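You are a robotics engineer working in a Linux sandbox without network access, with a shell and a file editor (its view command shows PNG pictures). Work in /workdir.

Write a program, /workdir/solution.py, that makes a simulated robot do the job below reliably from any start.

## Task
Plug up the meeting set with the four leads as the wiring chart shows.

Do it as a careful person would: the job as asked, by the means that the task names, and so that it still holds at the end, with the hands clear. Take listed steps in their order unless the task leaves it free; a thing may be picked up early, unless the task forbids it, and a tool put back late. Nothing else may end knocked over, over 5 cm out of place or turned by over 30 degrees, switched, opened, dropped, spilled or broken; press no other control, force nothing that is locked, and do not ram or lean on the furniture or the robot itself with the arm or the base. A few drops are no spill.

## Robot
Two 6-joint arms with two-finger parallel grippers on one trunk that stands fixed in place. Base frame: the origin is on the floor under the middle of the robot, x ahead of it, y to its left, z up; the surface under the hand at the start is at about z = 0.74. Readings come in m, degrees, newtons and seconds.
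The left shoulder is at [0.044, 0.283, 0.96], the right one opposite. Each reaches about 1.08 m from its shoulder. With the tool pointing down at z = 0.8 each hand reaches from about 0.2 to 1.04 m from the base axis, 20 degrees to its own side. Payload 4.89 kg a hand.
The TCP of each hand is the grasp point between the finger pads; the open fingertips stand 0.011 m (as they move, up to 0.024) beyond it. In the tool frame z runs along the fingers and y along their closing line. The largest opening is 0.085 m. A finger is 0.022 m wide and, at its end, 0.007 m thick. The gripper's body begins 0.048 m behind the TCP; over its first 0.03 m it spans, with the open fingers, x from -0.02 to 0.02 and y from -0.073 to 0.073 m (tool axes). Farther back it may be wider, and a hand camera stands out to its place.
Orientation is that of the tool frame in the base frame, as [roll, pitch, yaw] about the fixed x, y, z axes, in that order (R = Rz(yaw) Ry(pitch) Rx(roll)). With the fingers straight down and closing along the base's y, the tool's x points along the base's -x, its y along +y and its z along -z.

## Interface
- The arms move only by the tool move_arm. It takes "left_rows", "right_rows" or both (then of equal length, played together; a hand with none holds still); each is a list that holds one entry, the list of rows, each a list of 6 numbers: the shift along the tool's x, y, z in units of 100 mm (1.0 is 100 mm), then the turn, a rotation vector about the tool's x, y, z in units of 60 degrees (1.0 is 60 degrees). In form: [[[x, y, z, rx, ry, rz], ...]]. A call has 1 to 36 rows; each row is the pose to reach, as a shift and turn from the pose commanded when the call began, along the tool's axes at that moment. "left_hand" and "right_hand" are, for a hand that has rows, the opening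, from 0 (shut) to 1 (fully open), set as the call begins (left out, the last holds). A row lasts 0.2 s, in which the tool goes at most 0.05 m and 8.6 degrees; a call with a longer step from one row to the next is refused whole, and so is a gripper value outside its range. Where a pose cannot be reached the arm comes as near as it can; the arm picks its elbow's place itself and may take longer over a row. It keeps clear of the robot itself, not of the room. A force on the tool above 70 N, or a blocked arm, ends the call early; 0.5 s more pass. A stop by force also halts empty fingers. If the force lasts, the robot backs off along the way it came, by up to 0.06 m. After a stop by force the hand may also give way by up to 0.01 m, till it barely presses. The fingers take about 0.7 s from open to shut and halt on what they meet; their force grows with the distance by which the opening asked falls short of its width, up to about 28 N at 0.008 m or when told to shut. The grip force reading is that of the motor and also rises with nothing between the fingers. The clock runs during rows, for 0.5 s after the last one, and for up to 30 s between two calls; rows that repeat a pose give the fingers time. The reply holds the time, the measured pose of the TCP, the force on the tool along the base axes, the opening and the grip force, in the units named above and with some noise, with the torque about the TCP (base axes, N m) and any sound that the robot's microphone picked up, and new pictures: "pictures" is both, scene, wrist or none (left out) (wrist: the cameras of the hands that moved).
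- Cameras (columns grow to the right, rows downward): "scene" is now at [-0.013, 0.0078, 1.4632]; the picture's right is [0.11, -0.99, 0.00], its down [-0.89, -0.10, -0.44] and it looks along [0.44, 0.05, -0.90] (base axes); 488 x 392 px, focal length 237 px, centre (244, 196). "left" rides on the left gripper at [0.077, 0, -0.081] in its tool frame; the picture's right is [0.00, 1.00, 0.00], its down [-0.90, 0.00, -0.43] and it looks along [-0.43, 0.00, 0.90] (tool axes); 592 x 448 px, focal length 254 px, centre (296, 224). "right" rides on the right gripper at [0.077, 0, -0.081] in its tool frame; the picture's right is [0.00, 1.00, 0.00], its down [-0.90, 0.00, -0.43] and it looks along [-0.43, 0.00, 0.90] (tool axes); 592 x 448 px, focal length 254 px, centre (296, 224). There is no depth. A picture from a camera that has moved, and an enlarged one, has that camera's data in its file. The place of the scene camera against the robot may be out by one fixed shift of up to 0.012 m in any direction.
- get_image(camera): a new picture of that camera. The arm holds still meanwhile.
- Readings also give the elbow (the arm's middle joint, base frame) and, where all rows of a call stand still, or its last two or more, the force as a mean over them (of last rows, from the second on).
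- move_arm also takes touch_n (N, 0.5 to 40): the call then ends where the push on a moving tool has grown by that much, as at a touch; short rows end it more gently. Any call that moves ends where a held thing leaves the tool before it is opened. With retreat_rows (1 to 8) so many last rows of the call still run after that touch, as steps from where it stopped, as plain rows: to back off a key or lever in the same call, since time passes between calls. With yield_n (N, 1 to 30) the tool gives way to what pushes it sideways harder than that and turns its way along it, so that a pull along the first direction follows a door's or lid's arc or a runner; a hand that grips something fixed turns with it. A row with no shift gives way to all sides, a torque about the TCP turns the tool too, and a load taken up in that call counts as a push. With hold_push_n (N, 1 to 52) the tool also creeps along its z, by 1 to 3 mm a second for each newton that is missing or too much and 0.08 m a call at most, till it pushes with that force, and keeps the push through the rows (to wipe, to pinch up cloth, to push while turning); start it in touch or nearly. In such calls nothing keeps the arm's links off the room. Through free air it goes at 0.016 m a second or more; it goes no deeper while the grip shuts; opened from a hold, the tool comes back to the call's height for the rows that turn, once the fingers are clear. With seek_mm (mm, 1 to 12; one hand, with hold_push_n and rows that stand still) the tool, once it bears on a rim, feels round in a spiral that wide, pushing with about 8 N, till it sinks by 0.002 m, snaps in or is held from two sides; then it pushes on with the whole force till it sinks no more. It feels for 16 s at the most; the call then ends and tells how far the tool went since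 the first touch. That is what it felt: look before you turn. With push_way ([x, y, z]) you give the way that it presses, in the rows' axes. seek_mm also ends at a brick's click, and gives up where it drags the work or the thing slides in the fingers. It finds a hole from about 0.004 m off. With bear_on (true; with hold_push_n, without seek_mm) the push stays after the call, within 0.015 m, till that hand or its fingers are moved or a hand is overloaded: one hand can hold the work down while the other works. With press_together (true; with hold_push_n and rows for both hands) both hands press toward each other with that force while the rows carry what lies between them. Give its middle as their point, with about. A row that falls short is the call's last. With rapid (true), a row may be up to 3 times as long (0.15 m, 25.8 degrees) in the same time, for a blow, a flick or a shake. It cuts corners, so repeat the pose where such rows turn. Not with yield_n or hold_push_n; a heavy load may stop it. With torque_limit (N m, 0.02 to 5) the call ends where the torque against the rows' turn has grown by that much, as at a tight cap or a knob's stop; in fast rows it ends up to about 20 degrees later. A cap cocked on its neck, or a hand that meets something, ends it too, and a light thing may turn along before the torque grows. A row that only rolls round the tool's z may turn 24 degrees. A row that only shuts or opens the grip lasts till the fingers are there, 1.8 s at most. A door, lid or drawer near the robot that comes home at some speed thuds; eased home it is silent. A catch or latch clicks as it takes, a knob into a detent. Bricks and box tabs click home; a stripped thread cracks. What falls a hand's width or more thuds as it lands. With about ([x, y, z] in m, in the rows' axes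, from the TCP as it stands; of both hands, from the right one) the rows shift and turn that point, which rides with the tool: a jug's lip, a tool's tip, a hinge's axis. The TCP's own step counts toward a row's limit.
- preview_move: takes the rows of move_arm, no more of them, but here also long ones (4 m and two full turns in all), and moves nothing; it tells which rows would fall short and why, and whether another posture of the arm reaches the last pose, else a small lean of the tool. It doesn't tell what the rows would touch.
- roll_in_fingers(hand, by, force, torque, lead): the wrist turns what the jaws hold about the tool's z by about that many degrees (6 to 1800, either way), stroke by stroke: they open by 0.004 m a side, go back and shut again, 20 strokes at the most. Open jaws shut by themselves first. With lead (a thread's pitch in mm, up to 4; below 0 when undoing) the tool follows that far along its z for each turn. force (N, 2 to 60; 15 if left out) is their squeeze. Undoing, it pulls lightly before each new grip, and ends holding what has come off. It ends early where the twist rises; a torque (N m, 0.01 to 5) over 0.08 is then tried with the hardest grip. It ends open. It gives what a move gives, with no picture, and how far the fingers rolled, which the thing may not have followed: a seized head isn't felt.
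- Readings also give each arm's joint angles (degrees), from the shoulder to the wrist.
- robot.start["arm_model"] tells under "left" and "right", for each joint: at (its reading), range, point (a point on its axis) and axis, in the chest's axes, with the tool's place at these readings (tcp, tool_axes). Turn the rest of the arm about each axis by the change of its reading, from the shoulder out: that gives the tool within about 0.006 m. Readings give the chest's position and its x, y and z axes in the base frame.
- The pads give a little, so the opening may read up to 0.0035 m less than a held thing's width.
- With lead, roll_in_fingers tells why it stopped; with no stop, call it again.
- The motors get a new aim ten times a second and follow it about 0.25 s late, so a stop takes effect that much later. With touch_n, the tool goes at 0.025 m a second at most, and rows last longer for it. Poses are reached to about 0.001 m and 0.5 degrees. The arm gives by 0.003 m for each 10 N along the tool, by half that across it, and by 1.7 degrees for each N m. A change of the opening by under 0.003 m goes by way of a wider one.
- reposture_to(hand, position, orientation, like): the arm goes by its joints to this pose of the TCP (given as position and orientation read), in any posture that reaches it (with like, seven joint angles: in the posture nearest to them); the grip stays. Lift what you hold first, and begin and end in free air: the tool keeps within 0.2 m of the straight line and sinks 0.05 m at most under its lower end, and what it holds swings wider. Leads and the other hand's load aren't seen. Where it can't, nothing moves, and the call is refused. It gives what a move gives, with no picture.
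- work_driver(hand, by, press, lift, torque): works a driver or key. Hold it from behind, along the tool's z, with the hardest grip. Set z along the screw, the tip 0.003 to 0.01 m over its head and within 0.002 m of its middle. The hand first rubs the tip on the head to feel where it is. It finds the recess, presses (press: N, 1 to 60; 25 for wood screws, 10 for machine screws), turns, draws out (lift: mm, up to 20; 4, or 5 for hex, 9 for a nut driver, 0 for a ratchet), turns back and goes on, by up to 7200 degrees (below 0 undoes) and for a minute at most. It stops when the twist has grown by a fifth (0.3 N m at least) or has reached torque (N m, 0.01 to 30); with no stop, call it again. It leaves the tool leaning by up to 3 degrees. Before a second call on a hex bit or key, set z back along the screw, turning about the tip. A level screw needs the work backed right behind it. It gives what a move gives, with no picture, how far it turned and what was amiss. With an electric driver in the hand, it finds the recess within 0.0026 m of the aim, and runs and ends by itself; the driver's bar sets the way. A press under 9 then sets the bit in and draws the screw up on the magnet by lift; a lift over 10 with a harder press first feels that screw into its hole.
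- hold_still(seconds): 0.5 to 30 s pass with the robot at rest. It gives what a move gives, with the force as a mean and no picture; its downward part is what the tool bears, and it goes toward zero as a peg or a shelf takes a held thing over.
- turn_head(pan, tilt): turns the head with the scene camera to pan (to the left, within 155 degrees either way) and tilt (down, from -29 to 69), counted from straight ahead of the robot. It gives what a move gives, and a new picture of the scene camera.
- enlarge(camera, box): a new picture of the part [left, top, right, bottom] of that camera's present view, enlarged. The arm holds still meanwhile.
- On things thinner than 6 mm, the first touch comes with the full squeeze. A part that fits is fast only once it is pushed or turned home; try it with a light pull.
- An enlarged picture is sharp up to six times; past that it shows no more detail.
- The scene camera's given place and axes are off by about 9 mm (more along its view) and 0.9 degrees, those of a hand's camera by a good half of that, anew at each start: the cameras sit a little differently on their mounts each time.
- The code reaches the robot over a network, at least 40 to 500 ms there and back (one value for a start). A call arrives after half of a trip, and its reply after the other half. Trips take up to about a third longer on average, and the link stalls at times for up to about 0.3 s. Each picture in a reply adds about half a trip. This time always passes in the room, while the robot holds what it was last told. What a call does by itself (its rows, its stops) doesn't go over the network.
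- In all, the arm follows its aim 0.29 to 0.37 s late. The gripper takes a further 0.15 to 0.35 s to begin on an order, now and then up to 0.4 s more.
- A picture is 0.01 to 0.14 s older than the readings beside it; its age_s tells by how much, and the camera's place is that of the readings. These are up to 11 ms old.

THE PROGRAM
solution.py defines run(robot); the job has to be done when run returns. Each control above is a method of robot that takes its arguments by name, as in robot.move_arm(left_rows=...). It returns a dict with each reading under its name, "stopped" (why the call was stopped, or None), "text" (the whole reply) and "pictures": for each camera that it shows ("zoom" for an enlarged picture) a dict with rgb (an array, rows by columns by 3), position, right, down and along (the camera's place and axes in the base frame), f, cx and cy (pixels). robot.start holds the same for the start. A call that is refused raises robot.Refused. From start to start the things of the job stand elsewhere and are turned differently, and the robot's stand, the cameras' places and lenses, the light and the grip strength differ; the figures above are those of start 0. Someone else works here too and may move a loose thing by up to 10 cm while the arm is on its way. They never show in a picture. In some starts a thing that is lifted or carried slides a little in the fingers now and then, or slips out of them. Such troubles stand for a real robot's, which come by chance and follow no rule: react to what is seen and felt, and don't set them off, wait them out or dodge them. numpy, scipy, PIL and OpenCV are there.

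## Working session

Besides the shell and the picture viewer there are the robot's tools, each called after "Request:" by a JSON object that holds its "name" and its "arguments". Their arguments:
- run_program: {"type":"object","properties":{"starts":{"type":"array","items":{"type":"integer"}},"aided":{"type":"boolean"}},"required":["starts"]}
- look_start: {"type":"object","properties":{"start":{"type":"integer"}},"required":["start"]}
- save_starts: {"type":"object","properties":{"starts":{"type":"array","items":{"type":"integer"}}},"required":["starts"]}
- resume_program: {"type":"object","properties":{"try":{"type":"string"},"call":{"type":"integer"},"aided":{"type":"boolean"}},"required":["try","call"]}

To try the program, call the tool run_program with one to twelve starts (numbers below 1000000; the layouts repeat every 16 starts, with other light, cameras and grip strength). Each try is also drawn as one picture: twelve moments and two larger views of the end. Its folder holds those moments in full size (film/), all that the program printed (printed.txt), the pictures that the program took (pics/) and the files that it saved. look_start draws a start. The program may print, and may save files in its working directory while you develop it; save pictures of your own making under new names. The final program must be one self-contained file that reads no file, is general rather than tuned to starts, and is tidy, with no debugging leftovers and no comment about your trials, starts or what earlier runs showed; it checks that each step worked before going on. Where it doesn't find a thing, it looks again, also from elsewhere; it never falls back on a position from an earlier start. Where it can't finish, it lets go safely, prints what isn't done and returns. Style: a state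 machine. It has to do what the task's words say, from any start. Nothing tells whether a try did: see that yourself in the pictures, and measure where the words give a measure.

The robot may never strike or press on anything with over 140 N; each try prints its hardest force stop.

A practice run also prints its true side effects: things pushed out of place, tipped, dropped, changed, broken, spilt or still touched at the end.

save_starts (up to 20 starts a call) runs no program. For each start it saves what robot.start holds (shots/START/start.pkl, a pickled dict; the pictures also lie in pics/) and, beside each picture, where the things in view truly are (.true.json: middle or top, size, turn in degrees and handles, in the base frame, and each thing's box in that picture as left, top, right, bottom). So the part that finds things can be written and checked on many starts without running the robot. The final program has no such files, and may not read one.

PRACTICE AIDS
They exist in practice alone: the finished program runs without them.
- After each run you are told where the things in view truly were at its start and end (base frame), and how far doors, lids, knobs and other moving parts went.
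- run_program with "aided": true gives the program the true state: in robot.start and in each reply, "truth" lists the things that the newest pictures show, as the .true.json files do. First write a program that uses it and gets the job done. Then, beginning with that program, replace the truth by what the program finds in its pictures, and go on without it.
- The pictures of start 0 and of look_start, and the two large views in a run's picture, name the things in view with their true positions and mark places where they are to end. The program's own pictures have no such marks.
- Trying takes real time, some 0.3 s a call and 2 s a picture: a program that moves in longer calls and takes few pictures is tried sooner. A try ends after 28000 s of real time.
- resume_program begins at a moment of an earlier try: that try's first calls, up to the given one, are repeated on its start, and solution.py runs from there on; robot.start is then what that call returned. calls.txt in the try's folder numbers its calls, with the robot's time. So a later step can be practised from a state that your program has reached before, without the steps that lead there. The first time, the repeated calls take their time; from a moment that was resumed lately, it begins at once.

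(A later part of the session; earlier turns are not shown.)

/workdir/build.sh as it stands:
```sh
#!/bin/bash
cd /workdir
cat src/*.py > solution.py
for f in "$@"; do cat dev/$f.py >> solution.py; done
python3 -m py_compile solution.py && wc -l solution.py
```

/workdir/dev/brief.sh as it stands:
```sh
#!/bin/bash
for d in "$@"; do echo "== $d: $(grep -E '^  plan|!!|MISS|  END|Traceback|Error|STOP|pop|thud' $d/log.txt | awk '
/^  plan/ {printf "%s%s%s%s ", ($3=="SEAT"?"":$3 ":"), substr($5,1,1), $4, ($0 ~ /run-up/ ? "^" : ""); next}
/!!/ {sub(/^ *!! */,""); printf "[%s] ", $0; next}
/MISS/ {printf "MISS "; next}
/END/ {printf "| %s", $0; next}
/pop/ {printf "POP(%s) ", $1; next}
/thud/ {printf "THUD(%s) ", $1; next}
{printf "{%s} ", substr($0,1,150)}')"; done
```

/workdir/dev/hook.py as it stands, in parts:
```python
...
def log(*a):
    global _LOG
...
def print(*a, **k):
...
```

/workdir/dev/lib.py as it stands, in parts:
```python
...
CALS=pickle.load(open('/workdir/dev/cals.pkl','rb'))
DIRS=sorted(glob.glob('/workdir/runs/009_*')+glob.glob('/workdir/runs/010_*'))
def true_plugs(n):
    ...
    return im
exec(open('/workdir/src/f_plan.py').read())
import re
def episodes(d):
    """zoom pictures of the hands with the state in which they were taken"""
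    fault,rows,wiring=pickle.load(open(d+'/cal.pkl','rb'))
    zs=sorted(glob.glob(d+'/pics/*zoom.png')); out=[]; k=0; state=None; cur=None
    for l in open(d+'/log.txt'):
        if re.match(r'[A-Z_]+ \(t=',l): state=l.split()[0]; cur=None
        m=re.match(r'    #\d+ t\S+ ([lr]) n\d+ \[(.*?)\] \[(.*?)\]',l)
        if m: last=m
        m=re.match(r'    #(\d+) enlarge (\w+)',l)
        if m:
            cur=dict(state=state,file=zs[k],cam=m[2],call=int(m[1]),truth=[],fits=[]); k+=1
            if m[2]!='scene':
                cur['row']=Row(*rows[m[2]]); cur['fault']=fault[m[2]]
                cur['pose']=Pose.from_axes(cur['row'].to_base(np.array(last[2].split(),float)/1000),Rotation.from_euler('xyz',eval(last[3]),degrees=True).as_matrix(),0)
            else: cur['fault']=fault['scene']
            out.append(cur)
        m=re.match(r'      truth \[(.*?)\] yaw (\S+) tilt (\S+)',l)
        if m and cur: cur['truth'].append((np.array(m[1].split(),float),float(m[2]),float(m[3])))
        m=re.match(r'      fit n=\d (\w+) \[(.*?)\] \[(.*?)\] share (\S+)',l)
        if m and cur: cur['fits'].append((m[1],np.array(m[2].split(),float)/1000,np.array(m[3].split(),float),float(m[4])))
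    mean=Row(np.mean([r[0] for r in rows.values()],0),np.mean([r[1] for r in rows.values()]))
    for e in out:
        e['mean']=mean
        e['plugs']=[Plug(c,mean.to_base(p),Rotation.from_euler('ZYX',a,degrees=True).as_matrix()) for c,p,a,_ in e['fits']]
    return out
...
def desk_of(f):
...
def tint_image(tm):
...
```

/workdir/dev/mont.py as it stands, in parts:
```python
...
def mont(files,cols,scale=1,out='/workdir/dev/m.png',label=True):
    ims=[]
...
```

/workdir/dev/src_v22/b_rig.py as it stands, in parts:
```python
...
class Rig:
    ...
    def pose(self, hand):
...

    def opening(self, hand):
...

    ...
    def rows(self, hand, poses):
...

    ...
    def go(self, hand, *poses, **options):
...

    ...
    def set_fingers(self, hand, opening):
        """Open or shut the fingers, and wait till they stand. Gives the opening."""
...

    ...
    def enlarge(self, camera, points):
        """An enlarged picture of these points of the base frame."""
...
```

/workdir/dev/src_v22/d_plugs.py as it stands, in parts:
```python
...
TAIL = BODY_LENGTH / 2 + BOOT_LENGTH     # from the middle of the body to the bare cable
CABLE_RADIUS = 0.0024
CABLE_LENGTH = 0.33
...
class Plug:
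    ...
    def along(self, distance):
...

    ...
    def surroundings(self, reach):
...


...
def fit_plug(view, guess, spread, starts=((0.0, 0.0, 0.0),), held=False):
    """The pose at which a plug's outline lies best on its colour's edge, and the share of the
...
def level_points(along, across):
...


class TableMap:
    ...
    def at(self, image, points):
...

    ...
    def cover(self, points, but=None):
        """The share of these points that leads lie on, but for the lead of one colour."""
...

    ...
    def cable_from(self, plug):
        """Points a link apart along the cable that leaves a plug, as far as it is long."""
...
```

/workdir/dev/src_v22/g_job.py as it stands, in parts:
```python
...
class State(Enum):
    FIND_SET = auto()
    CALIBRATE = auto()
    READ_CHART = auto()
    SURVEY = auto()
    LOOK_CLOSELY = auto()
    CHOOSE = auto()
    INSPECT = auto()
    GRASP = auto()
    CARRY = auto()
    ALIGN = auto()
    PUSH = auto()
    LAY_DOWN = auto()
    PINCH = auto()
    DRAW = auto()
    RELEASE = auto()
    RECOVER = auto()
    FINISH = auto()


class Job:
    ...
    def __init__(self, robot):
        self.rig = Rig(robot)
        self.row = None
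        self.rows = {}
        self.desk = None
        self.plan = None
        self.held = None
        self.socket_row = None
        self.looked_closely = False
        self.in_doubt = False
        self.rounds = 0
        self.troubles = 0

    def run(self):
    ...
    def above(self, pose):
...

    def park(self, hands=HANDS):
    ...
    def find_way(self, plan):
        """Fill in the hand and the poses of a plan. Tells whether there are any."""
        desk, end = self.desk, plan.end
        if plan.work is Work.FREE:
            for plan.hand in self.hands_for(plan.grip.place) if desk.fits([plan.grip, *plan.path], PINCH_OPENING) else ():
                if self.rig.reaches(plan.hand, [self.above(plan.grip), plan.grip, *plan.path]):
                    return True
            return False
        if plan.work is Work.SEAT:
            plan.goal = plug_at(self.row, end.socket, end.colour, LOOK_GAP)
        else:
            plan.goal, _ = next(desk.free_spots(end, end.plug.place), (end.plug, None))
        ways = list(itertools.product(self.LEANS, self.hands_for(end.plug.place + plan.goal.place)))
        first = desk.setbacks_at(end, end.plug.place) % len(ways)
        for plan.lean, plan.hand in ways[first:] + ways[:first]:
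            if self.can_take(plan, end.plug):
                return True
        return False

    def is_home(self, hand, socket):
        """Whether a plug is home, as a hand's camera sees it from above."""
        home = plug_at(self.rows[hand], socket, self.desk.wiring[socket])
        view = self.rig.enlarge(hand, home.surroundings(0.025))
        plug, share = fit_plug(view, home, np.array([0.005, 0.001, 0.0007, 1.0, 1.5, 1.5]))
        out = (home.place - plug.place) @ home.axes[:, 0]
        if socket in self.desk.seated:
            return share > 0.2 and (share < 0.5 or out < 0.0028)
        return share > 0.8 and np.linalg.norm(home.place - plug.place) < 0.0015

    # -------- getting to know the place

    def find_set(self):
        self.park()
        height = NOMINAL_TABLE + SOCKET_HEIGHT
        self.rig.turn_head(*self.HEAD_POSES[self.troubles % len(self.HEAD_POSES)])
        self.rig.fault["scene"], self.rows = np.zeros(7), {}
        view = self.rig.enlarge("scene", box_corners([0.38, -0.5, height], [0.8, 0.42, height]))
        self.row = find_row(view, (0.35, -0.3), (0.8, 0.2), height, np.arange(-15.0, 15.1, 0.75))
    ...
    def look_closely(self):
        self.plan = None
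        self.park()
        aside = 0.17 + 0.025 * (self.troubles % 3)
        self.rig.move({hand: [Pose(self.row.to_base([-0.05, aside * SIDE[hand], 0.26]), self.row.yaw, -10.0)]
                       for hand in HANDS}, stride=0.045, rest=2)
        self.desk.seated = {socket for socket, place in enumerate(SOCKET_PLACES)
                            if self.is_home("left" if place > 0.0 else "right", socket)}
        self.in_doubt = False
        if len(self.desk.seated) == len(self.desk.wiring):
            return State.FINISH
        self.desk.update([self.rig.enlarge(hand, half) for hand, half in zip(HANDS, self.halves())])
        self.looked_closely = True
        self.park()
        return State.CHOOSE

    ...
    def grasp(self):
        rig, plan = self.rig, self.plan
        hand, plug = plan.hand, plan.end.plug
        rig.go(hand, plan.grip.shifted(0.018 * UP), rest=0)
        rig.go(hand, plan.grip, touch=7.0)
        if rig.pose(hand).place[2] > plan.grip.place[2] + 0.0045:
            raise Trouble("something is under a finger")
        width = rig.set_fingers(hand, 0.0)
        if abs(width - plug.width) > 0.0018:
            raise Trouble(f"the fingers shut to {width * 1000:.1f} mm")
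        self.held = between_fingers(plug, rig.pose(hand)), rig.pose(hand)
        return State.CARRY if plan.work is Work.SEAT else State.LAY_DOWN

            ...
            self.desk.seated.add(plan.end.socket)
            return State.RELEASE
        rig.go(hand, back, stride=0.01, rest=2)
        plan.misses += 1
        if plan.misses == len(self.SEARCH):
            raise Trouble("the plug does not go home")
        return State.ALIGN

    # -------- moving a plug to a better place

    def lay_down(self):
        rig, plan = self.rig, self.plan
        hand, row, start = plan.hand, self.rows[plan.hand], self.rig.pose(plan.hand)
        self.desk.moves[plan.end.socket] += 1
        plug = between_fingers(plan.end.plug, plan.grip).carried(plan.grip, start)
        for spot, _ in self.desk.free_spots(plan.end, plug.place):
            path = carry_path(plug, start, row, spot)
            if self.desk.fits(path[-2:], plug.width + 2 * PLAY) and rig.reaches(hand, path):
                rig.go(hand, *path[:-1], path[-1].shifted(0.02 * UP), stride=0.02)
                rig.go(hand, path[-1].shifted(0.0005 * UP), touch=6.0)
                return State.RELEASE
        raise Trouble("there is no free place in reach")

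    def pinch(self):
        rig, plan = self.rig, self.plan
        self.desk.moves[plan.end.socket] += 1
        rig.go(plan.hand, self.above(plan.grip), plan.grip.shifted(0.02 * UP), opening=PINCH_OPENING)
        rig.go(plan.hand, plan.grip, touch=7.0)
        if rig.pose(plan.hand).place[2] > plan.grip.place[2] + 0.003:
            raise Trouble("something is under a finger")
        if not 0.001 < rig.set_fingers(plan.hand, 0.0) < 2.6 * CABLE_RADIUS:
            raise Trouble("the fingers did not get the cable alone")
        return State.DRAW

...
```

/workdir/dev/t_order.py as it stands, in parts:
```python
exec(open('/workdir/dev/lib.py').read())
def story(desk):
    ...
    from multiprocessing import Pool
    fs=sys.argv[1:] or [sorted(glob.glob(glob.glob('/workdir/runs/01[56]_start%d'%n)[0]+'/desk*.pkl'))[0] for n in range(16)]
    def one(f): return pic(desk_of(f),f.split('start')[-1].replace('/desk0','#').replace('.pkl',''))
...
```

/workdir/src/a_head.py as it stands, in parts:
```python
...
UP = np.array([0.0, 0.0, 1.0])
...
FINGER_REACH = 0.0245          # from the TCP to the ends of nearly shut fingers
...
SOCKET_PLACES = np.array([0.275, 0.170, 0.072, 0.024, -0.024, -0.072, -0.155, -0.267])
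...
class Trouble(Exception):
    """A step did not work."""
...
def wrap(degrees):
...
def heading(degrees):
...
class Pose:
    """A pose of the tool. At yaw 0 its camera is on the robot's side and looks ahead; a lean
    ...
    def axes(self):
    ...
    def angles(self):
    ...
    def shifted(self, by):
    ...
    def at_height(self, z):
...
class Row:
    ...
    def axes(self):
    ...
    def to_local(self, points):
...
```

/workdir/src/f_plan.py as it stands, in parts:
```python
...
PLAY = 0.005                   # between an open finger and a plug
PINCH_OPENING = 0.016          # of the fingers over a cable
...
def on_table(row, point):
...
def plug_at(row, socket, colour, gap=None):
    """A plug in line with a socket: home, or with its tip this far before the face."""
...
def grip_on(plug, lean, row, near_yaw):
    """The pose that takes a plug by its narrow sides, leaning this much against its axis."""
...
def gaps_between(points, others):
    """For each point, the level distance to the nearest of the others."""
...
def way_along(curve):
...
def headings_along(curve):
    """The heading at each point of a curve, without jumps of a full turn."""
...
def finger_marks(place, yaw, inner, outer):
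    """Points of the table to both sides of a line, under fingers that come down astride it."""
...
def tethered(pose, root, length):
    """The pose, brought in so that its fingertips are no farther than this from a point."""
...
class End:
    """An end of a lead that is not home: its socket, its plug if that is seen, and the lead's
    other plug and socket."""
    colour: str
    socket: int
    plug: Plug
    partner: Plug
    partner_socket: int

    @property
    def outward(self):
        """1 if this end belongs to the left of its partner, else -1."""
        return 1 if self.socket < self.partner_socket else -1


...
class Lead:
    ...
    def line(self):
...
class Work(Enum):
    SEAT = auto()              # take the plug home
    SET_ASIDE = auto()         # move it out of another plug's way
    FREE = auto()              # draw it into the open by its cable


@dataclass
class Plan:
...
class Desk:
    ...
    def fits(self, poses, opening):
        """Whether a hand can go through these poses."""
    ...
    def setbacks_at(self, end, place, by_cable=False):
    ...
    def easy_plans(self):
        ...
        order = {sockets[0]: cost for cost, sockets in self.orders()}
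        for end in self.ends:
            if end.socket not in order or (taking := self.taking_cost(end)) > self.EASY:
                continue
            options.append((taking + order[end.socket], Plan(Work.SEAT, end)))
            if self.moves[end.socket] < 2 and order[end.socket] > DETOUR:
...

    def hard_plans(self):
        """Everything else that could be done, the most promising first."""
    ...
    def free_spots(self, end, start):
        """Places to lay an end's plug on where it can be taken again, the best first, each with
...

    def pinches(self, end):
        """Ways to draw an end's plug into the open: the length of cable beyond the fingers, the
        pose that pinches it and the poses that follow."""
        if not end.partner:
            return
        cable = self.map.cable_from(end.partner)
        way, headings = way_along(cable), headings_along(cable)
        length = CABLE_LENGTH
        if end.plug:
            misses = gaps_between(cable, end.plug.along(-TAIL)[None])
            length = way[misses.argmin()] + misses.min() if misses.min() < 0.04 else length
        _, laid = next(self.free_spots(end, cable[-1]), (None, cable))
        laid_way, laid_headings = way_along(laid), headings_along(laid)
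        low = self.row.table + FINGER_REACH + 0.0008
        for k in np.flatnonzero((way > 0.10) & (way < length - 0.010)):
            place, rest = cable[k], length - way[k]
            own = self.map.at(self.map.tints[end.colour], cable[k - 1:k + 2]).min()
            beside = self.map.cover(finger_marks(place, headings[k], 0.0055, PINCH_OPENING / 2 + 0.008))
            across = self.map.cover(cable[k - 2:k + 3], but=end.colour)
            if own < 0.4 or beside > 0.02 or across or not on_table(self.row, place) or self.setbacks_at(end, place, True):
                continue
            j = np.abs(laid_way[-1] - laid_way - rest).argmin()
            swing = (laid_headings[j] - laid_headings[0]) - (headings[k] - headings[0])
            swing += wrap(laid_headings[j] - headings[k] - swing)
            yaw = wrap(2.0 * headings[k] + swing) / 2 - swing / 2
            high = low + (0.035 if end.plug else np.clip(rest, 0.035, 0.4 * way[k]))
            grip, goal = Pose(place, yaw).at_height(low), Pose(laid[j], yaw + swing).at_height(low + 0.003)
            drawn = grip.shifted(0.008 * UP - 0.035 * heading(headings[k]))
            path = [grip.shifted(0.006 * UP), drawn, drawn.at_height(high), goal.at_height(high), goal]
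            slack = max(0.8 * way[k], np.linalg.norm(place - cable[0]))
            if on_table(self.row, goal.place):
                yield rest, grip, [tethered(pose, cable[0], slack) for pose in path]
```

```bash
cd /workdir && python3 - <<'E'
p='src/f_plan.py'; s=open(p).read()
def rep(a,b):
    global s
    assert s.count(a)==1,(s.count(a),a)
    s=s.replace(a,b)
a=s.index('    def pinches(self, end):')
s=s[:a]+'''    def pinches(self, end):
        """Ways to draw an end's plug into the open by its cable: their cost, the pose that
        pinches the cable and the poses that follow."""
        cable = self.map.cable_from(end.partner)
        way, headings = way_along(cable), headings_along(cable)
        length = CABLE_LENGTH
        if end.plug:
            misses = gaps_between(cable, end.plug.along(-TAIL)[None])
            length = way[misses.argmin()] + misses.min() if misses.min() < 0.04 else length
        lays = [laid for _, laid in itertools.islice(self.free_spots(end, cable[-1]), 8)]
        low = self.row.table + FINGER_REACH + 0.0008
        for k in np.flatnonzero((way > 0.10) & (way < length - 0.010)):
            place, rest = cable[k], length - way[k]
            own = self.map.at(self.map.tints[end.colour], cable[k - 1:k + 2]).min()
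            beside = self.map.cover(finger_marks(place, headings[k], 0.0055, PINCH_OPENING / 2 + 0.008))
            across = self.map.cover(cable[k - 2:k + 3], but=end.colour)
            if own < 0.4 or beside > 0.02 or across or not on_table(self.row, place) or self.setbacks_at(end, place, True):
                continue
            slack = max(0.8 * way[k], np.linalg.norm(place - cable[0]))
            for rank, laid in enumerate(lays):
                laid_way, laid_headings = way_along(laid), headings_along(laid)
                j = np.abs(laid_way[-1] - laid_way - rest).argmin()
                swing = (laid_headings[j] - laid_headings[0]) - (headings[k] - headings[0])
                swing += wrap(laid_headings[j] - headings[k] - swing)
                yaw = wrap(2.0 * headings[k] + swing) / 2 - swing / 2
                grip, goal = Pose(place, yaw).at_height(low), Pose(laid[j], yaw + swing).at_height(low + 0.003)
                drawn = grip.shifted(0.008 * UP - 0.025 * heading(headings[k]))
                route = np.linspace([place, drawn.place], [drawn.place, goal.place], 20).reshape(-1, 1, 3)
                crossed = self.map.cover(route + level_points(*np.linspace([-0.011] * 2, 0.011, 5).T), but=end.colour) > 0.0
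                high = low + (0.035 if crossed else 0.015)
                path = [grip.shifted(0.006 * UP), drawn, drawn.at_height(high), goal.at_height(high), goal]
                cost = 12.0 * rest + 0.1 * rank + 2.0 * crossed + 60.0 * max(0.0, 0.045 - np.linalg.norm(goal.place[:2] - place[:2]))
                if on_table(self.row, goal.place):
                    yield cost, grip, [tethered(pose, cable[0], slack) for pose in path]

'''
rep('''        for end in self.ends:
            options += [(1.7 + 0.7 * self.moves[end.socket] + 12.0 * rest, Plan(Work.FREE, end, grip, path))
                        for rest, grip, path in self.pinches(end)]
''','''        options += [(1.5 + 0.7 * self.moves[end.socket] + cost, Plan(Work.FREE, end, grip, path))
                    for end in self.ends if end.partner for cost, grip, path in self.pinches(end)]
''')
rep('''    FREE = auto()              # draw it into the open by its cable
''','''    FREE = auto()              # draw it into the open by its cable
    PRESS = auto()             # set it straight in its socket
''')
open(p,'w').write(s)

p='src/g_job.py'; s=open(p).read()
rep('''    PUSH = auto()
''','''    PUSH = auto()
    PRESS = auto()
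''')
rep('''        self.looked_closely = False
        self.in_doubt = False
        self.rounds = 0
''','''        self.looked_closely = False
        self.in_doubt = False
        self.presses = Counter()
        self.rounds = 0
''')
a=s.index('    def is_home(self'); b=s.index('    # -------- getting to know')
s=s[:a]+'''    def shut_at_grip(self, leeway):
        """Come down to the plan's grip and shut the fingers. Gives their opening."""
        rig, plan = self.rig, self.plan
        rig.go(plan.hand, plan.grip, touch=7.0)
        if rig.pose(plan.hand).place[2] > plan.grip.place[2] + leeway:
            raise Trouble("something is under a finger")
        return rig.set_fingers(plan.hand, 0.0)

    def check_socket(self, socket):
        """Look from above whether a socket's plug is home. Gives a plan if it sits askew."""
        desk, hand = self.desk, "left" if SOCKET_PLACES[socket] > 0.0 else "right"
        home = plug_at(self.rows[hand], socket, desk.wiring[socket])
        view = self.rig.enlarge(hand, home.surroundings(0.025))
        plug, share = fit_plug(view, home, np.array([0.005, 0.001, 0.0007, 1.0, 1.5, 1.5]))
        out = (home.place - plug.place) @ home.axes[:, 0]
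        askew = abs(wrap(plug.angles[0] - home.angles[0])) > 5.0
        if socket not in desk.seated:
            if share > 0.8 and np.linalg.norm(home.place - plug.place) < 0.0015:
                desk.seated.add(socket)
        elif share > 0.7 and (askew or out > 0.0028) and self.presses[socket] < 2:
            grip = grip_on(replace(home, place=home.along(-out)), self.LEANS[0], self.row, self.row.yaw)
            return Plan(Work.PRESS, End(home.colour, socket, plug), grip, hand=hand)
        elif share < 0.2 or (share > 0.5 and out > 0.0028):
            desk.seated.remove(socket)
        return None

'''+s[b:]
rep('''        self.desk.seated = {socket for socket, place in enumerate(SOCKET_PLACES)
                            if self.is_home("left" if place > 0.0 else "right", socket)}
        self.in_doubt = False
''','''        self.plan = next(filter(None, map(self.check_socket, range(len(SOCKET_PLACES)))), None)
        self.in_doubt = self.plan is not None
        if self.plan:
            return State.PRESS
''')
rep('''        rig.go(hand, plan.grip, touch=7.0)
        if rig.pose(hand).place[2] > plan.grip.place[2] + 0.0045:
            raise Trouble("something is under a finger")
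        width = rig.set_fingers(hand, 0.0)
''','''        width = self.shut_at_grip(0.0045)
''')
rep('''        rig.go(plan.hand, plan.grip, touch=7.0)
        if rig.pose(plan.hand).place[2] > plan.grip.place[2] + 0.003:
            raise Trouble("something is under a finger")
        if not 0.001 < rig.set_fingers(plan.hand, 0.0) < 2.6 * CABLE_RADIUS:
''','''        if not 0.001 < self.shut_at_grip(0.003) < 2.6 * CABLE_RADIUS:
''')
rep('''    # -------- moving a plug to a better place
''','''    def press(self):
        rig, plan = self.rig, self.plan
        self.presses[plan.end.socket] += 1
        self.park()
        rig.go(plan.hand, self.above(plan.grip), plan.grip.shifted(0.02 * UP), opening=plan.end.plug.width + 3 * PLAY)
        if abs(self.shut_at_grip(0.003) - plan.end.plug.width) > 0.003:
            raise Trouble("the fingers did not get the plug")
        rig.go(plan.hand, rig.pose(plan.hand).shifted(0.02 * self.row.axes[:, 0]), stride=0.003, touch=20.0)
        return State.RELEASE

    # -------- moving a plug to a better place
''')
rep('''        for spot, _ in self.desk.free_spots(plan.end, plug.place):
''','''        others = (spot for spot, _ in self.desk.free_spots(plan.end, plug.place))
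        for spot in itertools.chain([plan.goal] if plan.work is Work.SET_ASIDE else [], others):
''')
rep('''        else:
            plan.goal, _ = next(desk.free_spots(end, end.plug.place), (end.plug, None))
''','')
open(p,'w').write(s)
p='src/f_plan.py'; s=open(p).read()
rep('''    partner: Plug
    partner_socket: int
''','''    partner: Plug = None
    partner_socket: int = None
''')
rep('''    """An end of a lead that is not home: its socket, its plug if that is seen, and the lead's
    other plug and socket."""''','''    """An end of a lead: its socket, its plug if that is seen, and the lead's other plug and socket."""''')
open(p,'w').write(s)
E
cat > dev/t_free.py <<'E'
exec(open('/workdir/dev/lib.py').read())
ims=[]
for d in sorted(sum([glob.glob('/workdir/runs/'+p) for p in sys.argv[1:]],[])):
    txt=open(d+'/log.txt').read()
    for m in re.finditer(r'  plan #(\d+) FREE (\d)',txt):
        f=[f for f in sorted(glob.glob(d+'/desk*.pkl')) if int(f[-8:-4])<int(m[1])][-1]
        desk=desk_of(f); t=time.time(); plans=[p for p in desk.hard_plans() if p.work is Work.FREE and desk.fits([p.grip,*p.path],PINCH_OPENING)][:1]; tm=desk.map
        im=tint_image(tm)
        def P(p):
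            c = (desk.row.to_local(p)[:2] - tm.low) / tm.STEP
            return int(im.shape[1] - 1 - c[1]), int(im.shape[0] - 1 - c[0])
        lab=f.split('runs/')[1].replace('start','').replace('/desk0','#')[:-4]
        for p in plans:
            pts=[p.grip,*p.path]
            for a,b in zip(pts,pts[1:]): cv2.line(im,P(a.place),P(b.place),(255,0,255),2)
            cv2.circle(im,P(p.grip.place),5,(255,255,255),2)
            cable=tm.cable_from(p.end.partner)
            for r,(s,laid) in enumerate(itertools.islice(desk.free_spots(p.end,cable[-1]),8)):
                cv2.putText(im,str(r),P(s.place),0,0.5,(255,255,255),1)
                if gaps_between(p.path[-1].place[None],laid)[0]<0.001:
                    for q in laid: cv2.circle(im,P(q),1,(200,200,200),-1)
            lab+=' %s%d swing %.0f high %.0f'%(p.end.colour[0],p.end.socket,p.path[-1].yaw-p.grip.yaw,1000*(p.path[2].place[2]-p.grip.place[2]))
        print(lab,'%.1fs'%(time.time()-t))
        cv2.putText(im,lab,(4,im.shape[0]-10),0,0.8,(255,255,255),2); ims.append(im)
mont(ims,3,0.62)
E
python3 dev/t_free.py '022*' '01[56]*'
```

```text
015_0#226 y1 swing -64 high 15 1.9s
015_5#182 g5 swing -34 high 15 2.8s
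015_7#167 r6 swing 38 high 15 2.9s
015_7#208 b2 swing -4 high 15 1.2s
016_12#188 r4 swing -9 high 15 3.0s
016_8#231 g5 swing 8 high 15 2.2s
016_8#304 g7 swing 59 high 15 0.6s
016_9#194 r6 swing 32 high 15 1.6s
022_18#197 r6 swing -37 high 15 1.6s
022_19#194 r6 swing -31 high 15 1.5s
022_19#231 r6 swing -7 high 15 2.0s
022_20#197 r4 swing 10 high 15 1.9s
022_21#191 g7 swing -25 high 35 0.9s
022_21#268 g7 swing -7 high 15 1.1s
022_23#184 b0 swing 47 high 15 1.4s
```

View /workdir/dev/m.png

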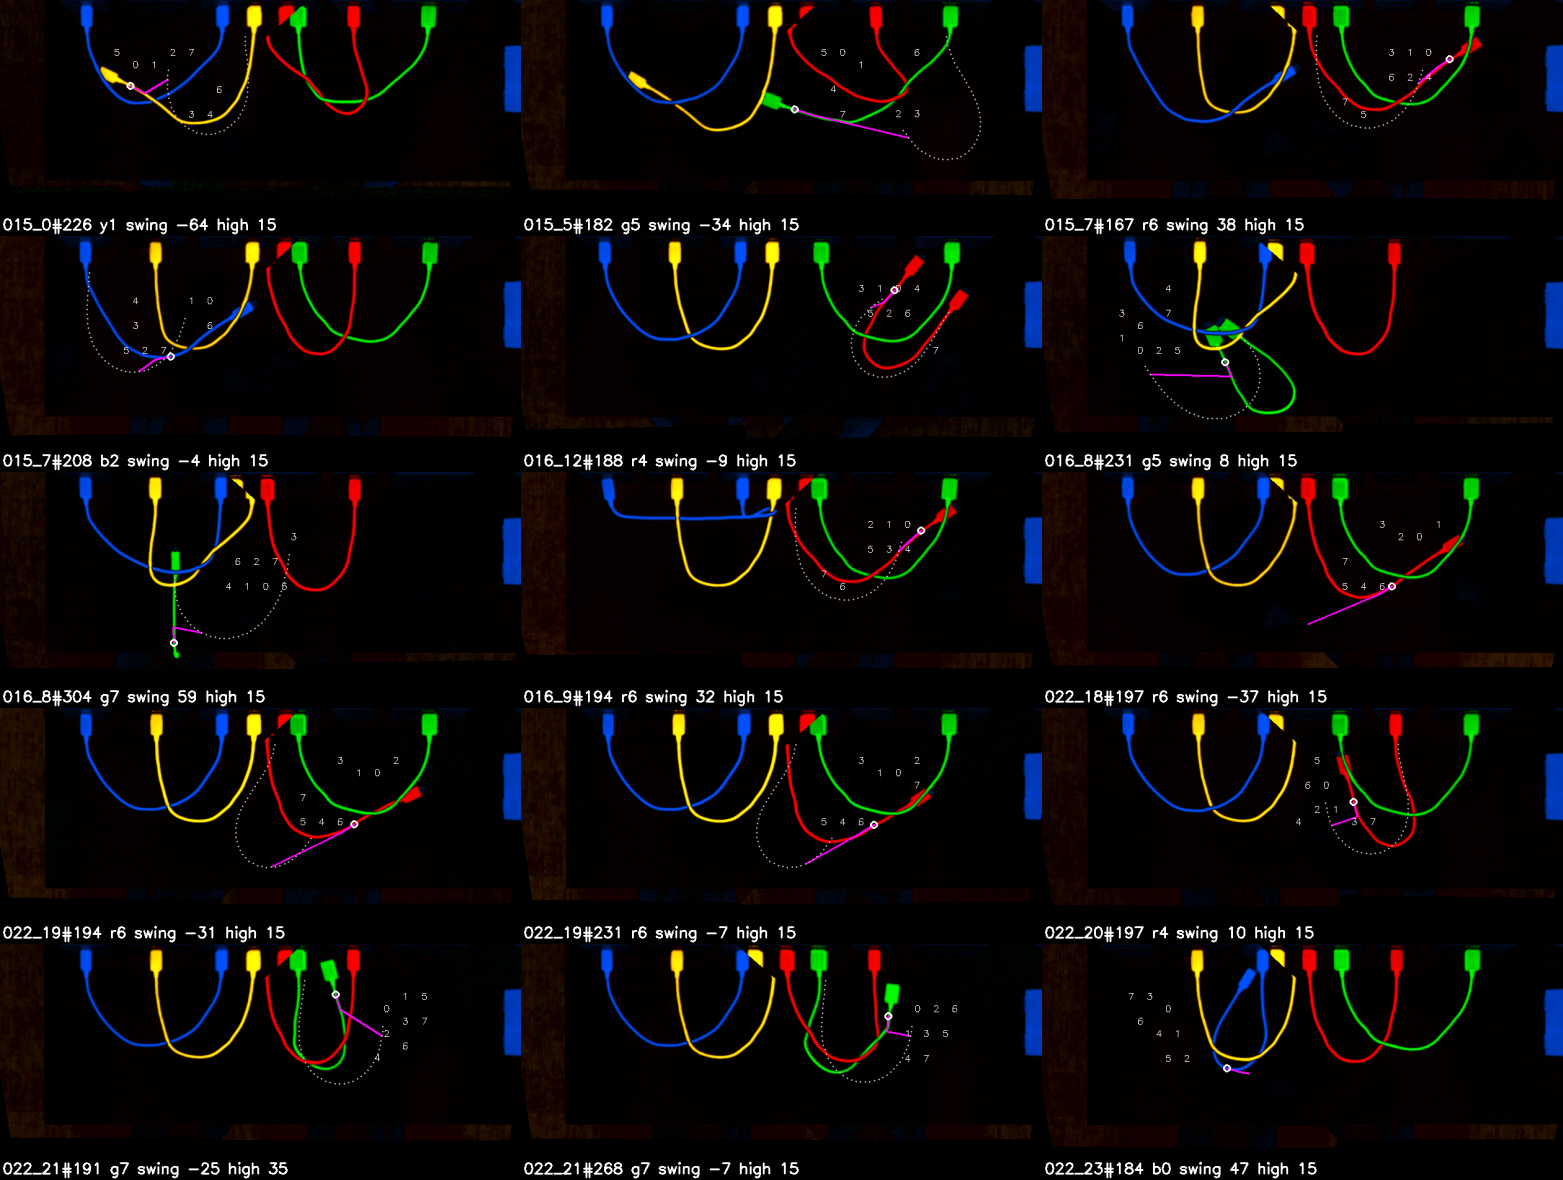

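```bash
cd /workdir && python3 - <<'E'
p='src/f_plan.py'; s=open(p).read()
def rep(a,b):
    global s
    assert s.count(a)==1,(s.count(a),a)
    s=s.replace(a,b)
rep('self.free_spots(end, cable[-1]), 8)]','self.free_spots(end, cable[-1]), 14)]')
rep('cost = 12.0 * rest + 0.1 * rank','cost = 14.0 * rest + 0.1 * rank')
open(p,'w').write(s)
p='src/g_job.py'; s=open(p).read()
rep('''        out = (home.place - plug.place) @ home.axes[:, 0]
        askew = abs(wrap(plug.angles[0] - home.angles[0])) > 5.0
        if socket not in desk.seated:
            if share > 0.8 and np.linalg.norm(home.place - plug.place) < 0.0015:
                desk.seated.add(socket)
        elif share > 0.7 and (askew or out > 0.0028) and self.presses[socket] < 2:
            grip = grip_on(replace(home, place=home.along(-out)), self.LEANS[0], self.row, self.row.yaw)
            return Plan(Work.PRESS, End(home.colour, socket, plug), grip, hand=hand)
        elif share < 0.2 or (share > 0.5 and out > 0.0028):
            desk.seated.remove(socket)
        return None
''','''        out, aside, low = (home.place - plug.place) @ home.axes
        askew = abs(wrap(plug.angles[0] - home.angles[0])) > 5.0
        if share > 0.8 and max(abs(aside), abs(low)) < 0.004 and out < 0.012:
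            desk.seated.add(socket)
        if socket in desk.seated and share > 0.7 and (askew or out > 0.0028) and self.presses[socket] < 2:
            grip = grip_on(replace(home, place=home.along(-out)), self.LEANS[0], self.row, self.row.yaw)
            return Plan(Work.PRESS, End(home.colour, socket, plug), grip, hand=hand)
        if share < 0.2 or (share > 0.5 and out > 0.0028):
            desk.seated.discard(socket)
        return None
''')
open(p,'w').write(s)
E
python3 dev/t_free.py '022*3' && python3 dev/mkexp.py 022_start23 '' '' && ./build.sh hook exp && sed -n '240,254p' runs/022_start23/calls.txt | cut -c1-100
```

```text
022_23#184 b0 swing 13 high 15 1.7s
1749 solution.py
240 468.7 s move_arm
241 470.7 s move_arm
242 472.0 s move_arm
243 476.2 s move_arm
244 480.4 s move_arm
245 480.5 s enlarge
246 481.1 s enlarge
247 481.6 s enlarge
248 482.1 s enlarge
249 482.8 s enlarge
250 483.3 s enlarge
251 483.8 s enlarge
252 484.3 s enlarge
253 488.8 s move_arm
```

Request:
{"name": "resume_program", "arguments": {"try": "022_start23", "call": 243, "aided": true}}

```text
start 23: the simulator could not run this start; take another
```

```bash
cd /workdir && ls runs | tail -3; ls runs/023* 2>/dev/null | head; cat runs/023*/printed.txt runs/023*/log.txt 2>/dev/null | tail
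```

```text
022_start21
022_start22
022_start23
```

Request:
{"name": "resume_program", "arguments": {"try": "022_start23", "call": 243, "aided": true}}

```text
start 23: the program ran to its end; ended at 603 s after 76 calls; force stops 0; side effects: none; picture: runs/024_start23/film.png
truly, at the start (base frame, m): blue lead middle [0.464, 0.006, 0.743]; blue plug middle [0.563, 0.06, 0.746], turned -85.0 degrees; blue plug middle [0.57, -0.03, 0.746], turned -85.0 degrees; yellow lead middle [0.427, 0.232, 0.743]; yellow plug middle [0.528, 0.276, 0.745], turned -90.0 degrees; yellow plug middle [0.527, 0.186, 0.745], turned -90.0 degrees; red lead middle [0.43, -0.319, 0.743]; red plug middle [0.52, -0.254, 0.745], turned -78.0 degrees; red plug middle [0.538, -0.342, 0.745], turned -78.0 degrees; green lead middle [0.448, -0.128, 0.743]; green plug middle [0.547, -0.078, 0.746], turned -87.0 degrees; green plug middle [0.552, -0.168, 0.746], turned -87.0 degrees; grey travel mouse middle [0.66, -0.445, 0.751], turned -82.0 degrees; blue mailer left inner wall middle [0.493, -0.451, 0.741], turned to 0.0 degrees (shut 90.0, open 0.0); blue mailer left wall top middle [0.493, -0.485, 0.741], turned to 0.0 degrees (shut 90.0, open 0.0); blue mailer left back ear middle [0.582, -0.529, 0.741], turned to 0.0 degrees (shut 90.0, open 0.0)
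truly, at the end (base frame, m): blue lead middle [0.497, 0.146, 0.757]; blue plug middle [0.586, 0.25, 0.772], turned -90.0 degrees; yellow lead middle [0.49, 0.08, 0.756]; yellow plug middle [0.584, 0.145, 0.772], turned -90.0 degrees; red lead middle [0.487, -0.113, 0.757]; red plug middle [0.585, -0.18, 0.772], turned -90.0 degrees; green lead middle [0.494, -0.195, 0.759]; green plug middle [0.584, -0.097, 0.772], turned -89.0 degrees; green plug middle [0.584, -0.293, 0.772], turned -90.0 degrees; blue mailer front wall middle [0.403, -0.65, 0.741], turned to 0.0 degrees (shut 90.0, open 0.0); blue mailer right front ear middle [0.404, -0.771, 0.741], turned to -0.0 degrees (shut 90.0, open 0.0); blue mailer left front ear middle [0.404, -0.529, 0.741], turned to -0.0 degrees (shut 90.0, open 0.0); blue mailer middle [0.493, -0.65, 0.741], turned -90.0 degrees; blue mailer right outer wall middle [0.493, -0.78, 0.741], turned to -0.0 degrees (shut 90.0, open 0.0); blue mailer right wall top middle [0.493, -0.815, 0.741], turned to 0.0 degrees (shut 90.0, open 0.0); blue mailer right inner wall middle [0.493, -0.849, 0.741], turned to 0.0 degrees (shut 90.0, open 0.0)
truly, parts that move: blue mailer left inner wall turns from 90 (shut) to 0 (open) degrees: 0 at the start, 0 to 0 on the way, 0 at the end; blue mailer left wall top turns from 90 (shut) to 0 (open) degrees: 0 at the start, 0 to 0 on the way, 0 at the end; blue mailer left back ear turns from 90 (shut) to 0 (open) degrees: 0 at the start, 0 to 0 on the way, 0 at the end; blue mailer front wall turns from 90 (shut) to 0 (open) degrees: 0 at the start, 0 to 0 on the way, 0 at the end; blue mailer left front ear turns from 90 (shut) to 0 (open) degrees: -0 at the start, -0 to -0 on the way, -0 at the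 end; blue mailer right outer wall turns from 90 (shut) to 0 (open) degrees: -0 at the start, -0 to -0 on the way, -0 at the end; blue mailer left outer wall turns from 90 (shut) to 0 (open) degrees: -0 at the start, -0 to -0 on the way, -0 at the end; blue mailer right front ear turns from 90 (shut) to 0 (open) degrees: -0 at the start, -0 to -0 on the way, -0 at the end
All eight plugs are home.
```

```bash
cd /workdir && grep -v enlarge runs/024_start23/log.txt | cut -c1-190 | sed -n '8,75p'
```

```text
      fit blue [-15.8 274.4   0.1] [-0.  0.  0.] share 0.00  change [0. 0. 0.] [0. 0. 0.]
      fit yellow [-29.6 166.6   0.1] [3.4 0.  0.4] share 0.20  change [-13.9  -2.8   0. ] [0.4 0.  3.4]
      fit blue [-14.8  71.   -2. ] [-0.2  1.4 -1.5] share 0.95  change [ 0.9 -0.5 -2.1] [-1.5  1.4 -0.1]
      fit yellow [-16.   25.2  -1.8] [-7.4 -0.   0.1] share 0.98  change [-0.3  1.8 -1.9] [ 0.1 -0.  -7.4]
PRESS (t=482)
    #10 t488.4 l n17 [-318.3  717.5  309.7] [-179.8, -0.2, -179.9] F[0.1 0.  0.5] w24.0 g0 r n17 [-319.6 -662.8  312. ] [180.0, -0.1, -179.9] F[0.1 0.2 0.2] w25.9 g0 
    #11 t494.8 l n28 [-24.7  21.8  39.2] [-179.9, 15.2, -179.9] F[-0.2 -0.9 -0.4] w32.1 g0 left_hand=0.38
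    #12 t496.5 l n2 [-21.9  23.8  20.5] [-179.9, 15.2, -179.9] F[ 0.1 -0.7 -0.4] w32.1 g0 touch_n=7.00
    #13 t498.4 l n4 [-22.1  24.1  20.3] [180.0, 14.6, -179.9] F[-0.8  0.8  0. ] w17.1 g29 left_hand=0.00
    #14 t500.2 l n9 [-20.8  24.6  20.5] [179.8, 14.1, 179.5] F[-1.6 -0.9 -0.9] w17.1 g29 touch_n=20.00 | touch
RELEASE (t=500)
    #15 t502.1 l n4 [-19.8  24.5  20.3] [179.8, 15.1, 180.0] F[-0.4  0.1 -0. ] w26.0 g0 left_hand=0.31
    #16 t503.5 l n3 [-23.8  24.6  50.8] [179.8, 15.1, 180.0] F[ 1.  -0.5  0.3] w26.0 g0 
SURVEY (t=504)
LOOK_CLOSELY (t=504)
    #17 t509.3 l n25 [-316.6  717.1  307.9] [-179.8, -0.2, 179.7] F[-0.1 -0.1  0.1] w26.0 g0 
    #18 t513.5 l n17 [-48.2 170.9 259.9] [179.8, -9.9, 179.9] F[ 0.8 -0.9  0.1] w26.0 g0 r n17 [ -51.4 -171.4  259.1] [-179.8, -10.1, 179.7] F[0.2 0.1 0.1] w25.9 g0 
      fit blue [-15.8 274.4   0.1] [-0.  0.  0.] share 0.00  change [0. 0. 0.] [0. 0. 0.]
      fit yellow [-14.4 166.1   0.2] [ 1.9  0.  -0.1] share 0.16  change [ 1.3 -3.3  0.1] [-0.1  0.   1.9]
      fit blue [-14.8  70.9  -1.9] [-0.2  1.4 -1.5] share 0.95  change [ 0.9 -0.5 -2. ] [-1.5  1.4 -0.2]
      fit yellow [-15.2  22.9  -1.2] [-0.7  0.4 -0.1] share 0.98  change [ 0.5 -0.5 -1.3] [-0.1  0.4 -0.7]
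      fit red [-13.8 -23.   -0.8] [ 0.6  1.  -0.1] share 0.99  change [ 0.5  0.4 -0.7] [-0.1  1.   0.6]
      fit green [-13.3 -70.7  -2.5] [0.7 0.7 1. ] share 0.97  change [ 1.   0.7 -2.4] [0.9 0.7 0.7]
      fit red [ -13.7 -154.1   -1.3] [0.  1.  0.2] share 0.98  change [ 0.6  0.3 -1.2] [0.2 1.  0. ]
      fit green [ -13.6 -267.9   -2.6] [-0.5 -0.2 -0.2] share 0.96  change [ 0.8 -1.4 -2.5] [-0.2 -0.2 -0.5]
    #29 t525.0 l n17 [-320.3  716.7  304. ] [179.9, -0.2, 180.0] F[-0.6 -0.2  0. ] w26.0 g0 r n17 [-318.5 -666.5  305.2] [179.9, 0.2, -179.9] F[ 0.5 -0.1  0.6] w25.9 g0 
  cpu 5.1
CHOOSE (t=525)
  seated [2, 3, 4, 5, 6, 7]
  end 0 blue [-35.  233.  -25.5] [7.5 0.  0. ]
  end 1 yellow [-17.  163.  -26.5] [15.  0.  0.]
  costs [(0.3, '10'), (0.3, '01')] ['y<b'] taking {0: 0.0, 1: 0.0}
    #30 preview ok
  plan #30 SEAT 1 yellow [-17.  163.  -26.5] [15.  0.  0.] left 15.0 yaw 15 
INSPECT (t=525)
    #31 t531.3 l n18 [-22.8 157.9 162.7] [-179.9, 0.0, -164.6] F[ 0.6 -0.9 -0.1] w27.5 g0 left_hand=0.32
      truth [-23. 164.  -7.] yaw 15.0 tilt 107 [0.752, 0.778]
      fit yellow [-20.7 163.8 -11.2] [16.9  0.2  0.5] share 0.89  change [-6.8  0.6 15.2] [0.5 0.2 1.9]
    #33 preview ok
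    #34 t534.3 l n5 [-26.6 162.8  54.4] [-179.7, 14.7, -163.2] F[ 0.6 -0.1 -0.3] w27.5 g0 
      truth [-23. 164.  -7.] yaw 15.0 tilt 107 [0.752, 0.778]
      fit yellow [-21.4 163.5  -8.2] [ 16.1 -16.   -5. ] share 0.99  change [-0.7 -0.1  2.9] [ -5.6 -16.2  -1.4]
GRASP (t=534)
    #36 t536.1 l n3 [-32.1 162.1  29. ] [179.7, 30.1, -164.0] F[ 0.2 -0.5  0.2] w27.5 g0 
    #37 t537.8 l n2 [-33.  160.6   9. ] [-179.7, 29.9, -163.7] F[-0.2  0.3  1.2] w27.5 g0 touch_n=7.00
    #38 t540.0 l n4 [-33.2 160.5   9. ] [-179.8, 29.9, -163.7] F[-0.3  0.2  0.1] w17.1 g29 left_hand=0.00
CARRY (t=540)
    #39 t543.5 l n14 [-51.3 170.5  18.7] [179.7, 14.0, 179.8] F[ 0.1  0.1 -0.4] w17.0 g29 
ALIGN (t=544)
      truth [-45. 170.  -0.] yaw 0.0 tilt 87 [0.765, 0.779]
      fit yellow [-45.3 169.6  -0. ] [-0.1  3.8 -0.1] share 1.00  change [-1.  -0.5  1.4] [-0.4  3.9 -0. ]
      socket (array([ 0. , -0. , -0.1]), array([13.2,  5.5]))
PUSH (t=544)
    #41 t545.4 l n3 [-39.3 170.3  19.2] [179.7, 17.9, 179.9] F[ 1.5 -0.3 -0.6] w17.0 g28 
    #42 t546.6 l n2 [-39.2 170.   18.2] [179.7, 17.9, 179.9] F[-0.2  0.3 -0.9] w17.0 g29 
    #43 t549.2 l n11 [-22.6 170.2  18.6] [179.4, 17.4, 179.9] F[-0.9  0.8 -1.3] w17.0 g28 touch_n=20.00 | heard: snap | touch
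  HOME 1 yellow misses 0 [ 0.3 -0.   0.2]
RELEASE (t=549)
    #44 t551.0 l n4 [-22.1 170.2  18.9] [179.4, 17.9, 179.9] F[-0.1  0.1  0. ] w26.0 g0 left_hand=0.31
    #45 t552.4 l n3 [-26.3 170.8  47.8] [179.4, 17.9, 179.9] F[-0.5  0.1  0.2] w26.0 g0 
SURVEY (t=552)
    #46 t557.3 l n21 [-319.3  715.8  309.7] [-179.9, -0.3, -179.9] F[0.1 0.5 0.9] w26.0 g0 
CHOOSE (t=557)
  seated [1, 2, 3, 4, 5, 6, 7]
  end 0 blue [-62.  228.  -25.5] [0. 0. 0.]
  costs [(0.0, '0')] [] taking {0: 0.0}
    #49 preview ok
  plan #49 SEAT 0 blue [-62.  228.  -25.5] [0. 0. 0.] left 15.0 yaw 0 
```

```bash
cd /workdir && python3 dev/mkexp.py 022_start18 '' '' && ./build.sh hook exp
```

```text
1749 solution.py
```

Request:
{"name": "resume_program", "arguments": {"try": "022_start18", "call": 197, "aided": true}}

```text
start 18: the program ran to its end; ended at 531 s after 98 calls; force stops 0; side effects: none; picture: runs/025_start18/film.png
truly, at the start (base frame, m): blue lead middle [0.466, -0.026, 0.743]; blue plug middle [0.568, 0.015, 0.746], turned -89.0 degrees; blue plug middle [0.57, -0.075, 0.746], turned -89.0 degrees; yellow lead middle [0.462, 0.18, 0.743]; yellow plug middle [0.571, 0.194, 0.745], turned -106.0 degrees; yellow plug middle [0.546, 0.108, 0.745], turned -106.0 degrees; red lead middle [0.383, -0.287, 0.743]; red plug middle [0.48, -0.233, 0.745], turned -84.0 degrees; red plug middle [0.489, -0.322, 0.745], turned -84.0 degrees; green lead middle [0.391, -0.17, 0.743]; green plug middle [0.468, -0.09, 0.746], turned -68.0 degrees; green plug middle [0.502, -0.173, 0.746], turned -68.0 degrees; grey travel mouse middle [0.66, -0.495, 0.751], turned -82.0 degrees; blue mailer left inner wall middle [0.493, -0.501, 0.741], turned to 0.0 degrees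 (shut 90.0, open 0.0); blue mailer left wall top middle [0.493, -0.535, 0.741], turned to 0.0 degrees (shut 90.0, open 0.0); blue mailer left back ear middle [0.582, -0.579, 0.741], turned to 0.0 degrees (shut 90.0, open 0.0)
truly, at the end (base frame, m): blue lead middle [0.496, 0.101, 0.757]; blue plug middle [0.586, 0.2, 0.772], turned -90.0 degrees; yellow lead middle [0.488, 0.025, 0.756]; yellow plug middle [0.584, 0.095, 0.772], turned -90.0 degrees; red lead middle [0.487, -0.165, 0.757]; red plug middle [0.584, -0.099, 0.772], turned -90.0 degrees; red plug middle [0.585, -0.23, 0.772], turned -90.0 degrees; green lead middle [0.493, -0.244, 0.76]; green plug middle [0.584, -0.147, 0.772], turned -90.0 degrees; green plug middle [0.585, -0.342, 0.772], turned -91.0 degrees; blue mailer front wall middle [0.403, -0.7, 0.741], turned to 0.0 degrees (shut 90.0, open 0.0); blue mailer left front ear middle [0.404, -0.579, 0.741], turned to -0.0 degrees (shut 90.0, open 0.0); blue mailer right front ear middle [0.404, -0.821, 0.741], turned to -0.0 degrees (shut 90.0, open 0.0); blue mailer middle [0.493, -0.7, 0.741], turned -90.0 degrees; blue mailer left outer wall middle [0.493, -0.57, 0.741], turned to -0.0 degrees (shut 90.0, open 0.0); blue mailer right outer wall middle [0.493, -0.83, 0.741], turned to -0.0 degrees (shut 90.0, open 0.0)
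truly, parts that move: blue mailer left inner wall turns from 90 (shut) to 0 (open) degrees: 0 at the start, 0 to 0 on the way, 0 at the end; blue mailer left wall top turns from 90 (shut) to 0 (open) degrees: 0 at the start, 0 to 0 on the way, 0 at the end; blue mailer left back ear turns from 90 (shut) to 0 (open) degrees: 0 at the start, 0 to 0 on the way, 0 at the end; blue mailer front wall turns from 90 (shut) to 0 (open) degrees: 0 at the start, 0 to 0 on the way, 0 at the end; blue mailer left front ear turns from 90 (shut) to 0 (open) degrees: -0 at the start, -0 to -0 on the way, -0 at the end; blue mailer left outer wall turns from 90 (shut) to 0 (open) degrees: -0 at the start, -0 to -0 on the way, -0 at the end; blue mailer right outer wall turns from 90 (shut) to 0 (open) degrees: -0 at the start, -0 to -0 on the way, -0 at the end; blue mailer right front ear turns from 90 (shut) to 0 (open) degrees: -0 at the start, -0 to -0 on the way, -0 at the end
All eight plugs are home.
```

```bash
cd /workdir && python3 dev/mkexp.py 022_start23 '' '' && ./build.sh hook exp
```

```text
1749 solution.py
```

Request:
{"name": "resume_program", "arguments": {"try": "022_start23", "call": 184, "aided": true}}

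```text
start 23: the program ran to its end; ended at 467 s after 54 calls; force stops 0; side effects: none; picture: runs/026_start23/film.png
truly, at the start (base frame, m): blue lead middle [0.464, 0.006, 0.743]; blue plug middle [0.563, 0.06, 0.746], turned -85.0 degrees; blue plug middle [0.57, -0.03, 0.746], turned -85.0 degrees; yellow lead middle [0.427, 0.232, 0.743]; yellow plug middle [0.528, 0.276, 0.745], turned -90.0 degrees; yellow plug middle [0.527, 0.186, 0.745], turned -90.0 degrees; red lead middle [0.43, -0.319, 0.743]; red plug middle [0.52, -0.254, 0.745], turned -78.0 degrees; red plug middle [0.538, -0.342, 0.745], turned -78.0 degrees; green lead middle [0.448, -0.128, 0.743]; green plug middle [0.547, -0.078, 0.746], turned -87.0 degrees; green plug middle [0.552, -0.168, 0.746], turned -87.0 degrees; grey travel mouse middle [0.66, -0.445, 0.751], turned -82.0 degrees; blue mailer left inner wall middle [0.493, -0.451, 0.741], turned to 0.0 degrees (shut 90.0, open 0.0); blue mailer left wall top middle [0.493, -0.485, 0.741], turned to 0.0 degrees (shut 90.0, open 0.0); blue mailer left back ear middle [0.582, -0.529, 0.741], turned to 0.0 degrees (shut 90.0, open 0.0)
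truly, at the end (base frame, m): blue lead middle [0.495, 0.148, 0.76]; blue plug middle [0.586, 0.25, 0.772], turned -90.0 degrees; yellow lead middle [0.488, 0.073, 0.757]; yellow plug middle [0.584, 0.145, 0.772], turned -90.0 degrees; red lead middle [0.487, -0.113, 0.757]; red plug middle [0.585, -0.18, 0.772], turned -90.0 degrees; green lead middle [0.494, -0.195, 0.759]; green plug middle [0.584, -0.097, 0.772], turned -89.0 degrees; green plug middle [0.584, -0.293, 0.772], turned -90.0 degrees; blue mailer front wall middle [0.403, -0.65, 0.741], turned to 0.0 degrees (shut 90.0, open 0.0); blue mailer right front ear middle [0.404, -0.771, 0.741], turned to -0.0 degrees (shut 90.0, open 0.0); blue mailer left front ear middle [0.404, -0.529, 0.741], turned to -0.0 degrees (shut 90.0, open 0.0); blue mailer middle [0.493, -0.65, 0.741], turned -90.0 degrees; blue mailer right outer wall middle [0.493, -0.78, 0.741], turned to -0.0 degrees (shut 90.0, open 0.0); blue mailer right wall top middle [0.493, -0.815, 0.741], turned to 0.0 degrees (shut 90.0, open 0.0); blue mailer right inner wall middle [0.493, -0.849, 0.741], turned to 0.0 degrees (shut 90.0, open 0.0)
truly, parts that move: blue mailer left inner wall turns from 90 (shut) to 0 (open) degrees: 0 at the start, 0 to 0 on the way, 0 at the end; blue mailer left wall top turns from 90 (shut) to 0 (open) degrees: 0 at the start, 0 to 0 on the way, 0 at the end; blue mailer left back ear turns from 90 (shut) to 0 (open) degrees: 0 at the start, 0 to 0 on the way, 0 at the end; blue mailer front wall turns from 90 (shut) to 0 (open) degrees: 0 at the start, 0 to 0 on the way, 0 at the end; blue mailer left front ear turns from 90 (shut) to 0 (open) degrees: -0 at the start, -0 to -0 on the way, -0 at the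 end; blue mailer right outer wall turns from 90 (shut) to 0 (open) degrees: -0 at the start, -0 to -0 on the way, -0 at the end; blue mailer left outer wall turns from 90 (shut) to 0 (open) degrees: -0 at the start, -0 to -0 on the way, -0 at the end; blue mailer right front ear turns from 90 (shut) to 0 (open) degrees: -0 at the start, -0 to -0 on the way, -0 at the end
All eight plugs are home.
```

```bash
cd /workdir && ./dev/brief.sh runs/02[5-6]_* && python3 - <<'E'
import sys,glob,cv2
sys.path.insert(0,'/workdir/dev')
from mont import mont
mont([cv2.imread(f) for f in sorted(glob.glob('/workdir/runs/02[56]_*/map*.jpg'))],3,0.62)
E
```

```text
== runs/025_start18: SET_ASIDE:g5 y1 r6 g5 |   END [0, 1, 2, 3, 4, 5, 6, 7] rounds 4 troubles 0 calls 98 t 531
== runs/026_start23: FREE:b0 b0 |   END [0, 1, 2, 3, 4, 5, 6, 7] rounds 2 troubles 0 calls 54 t 467
```

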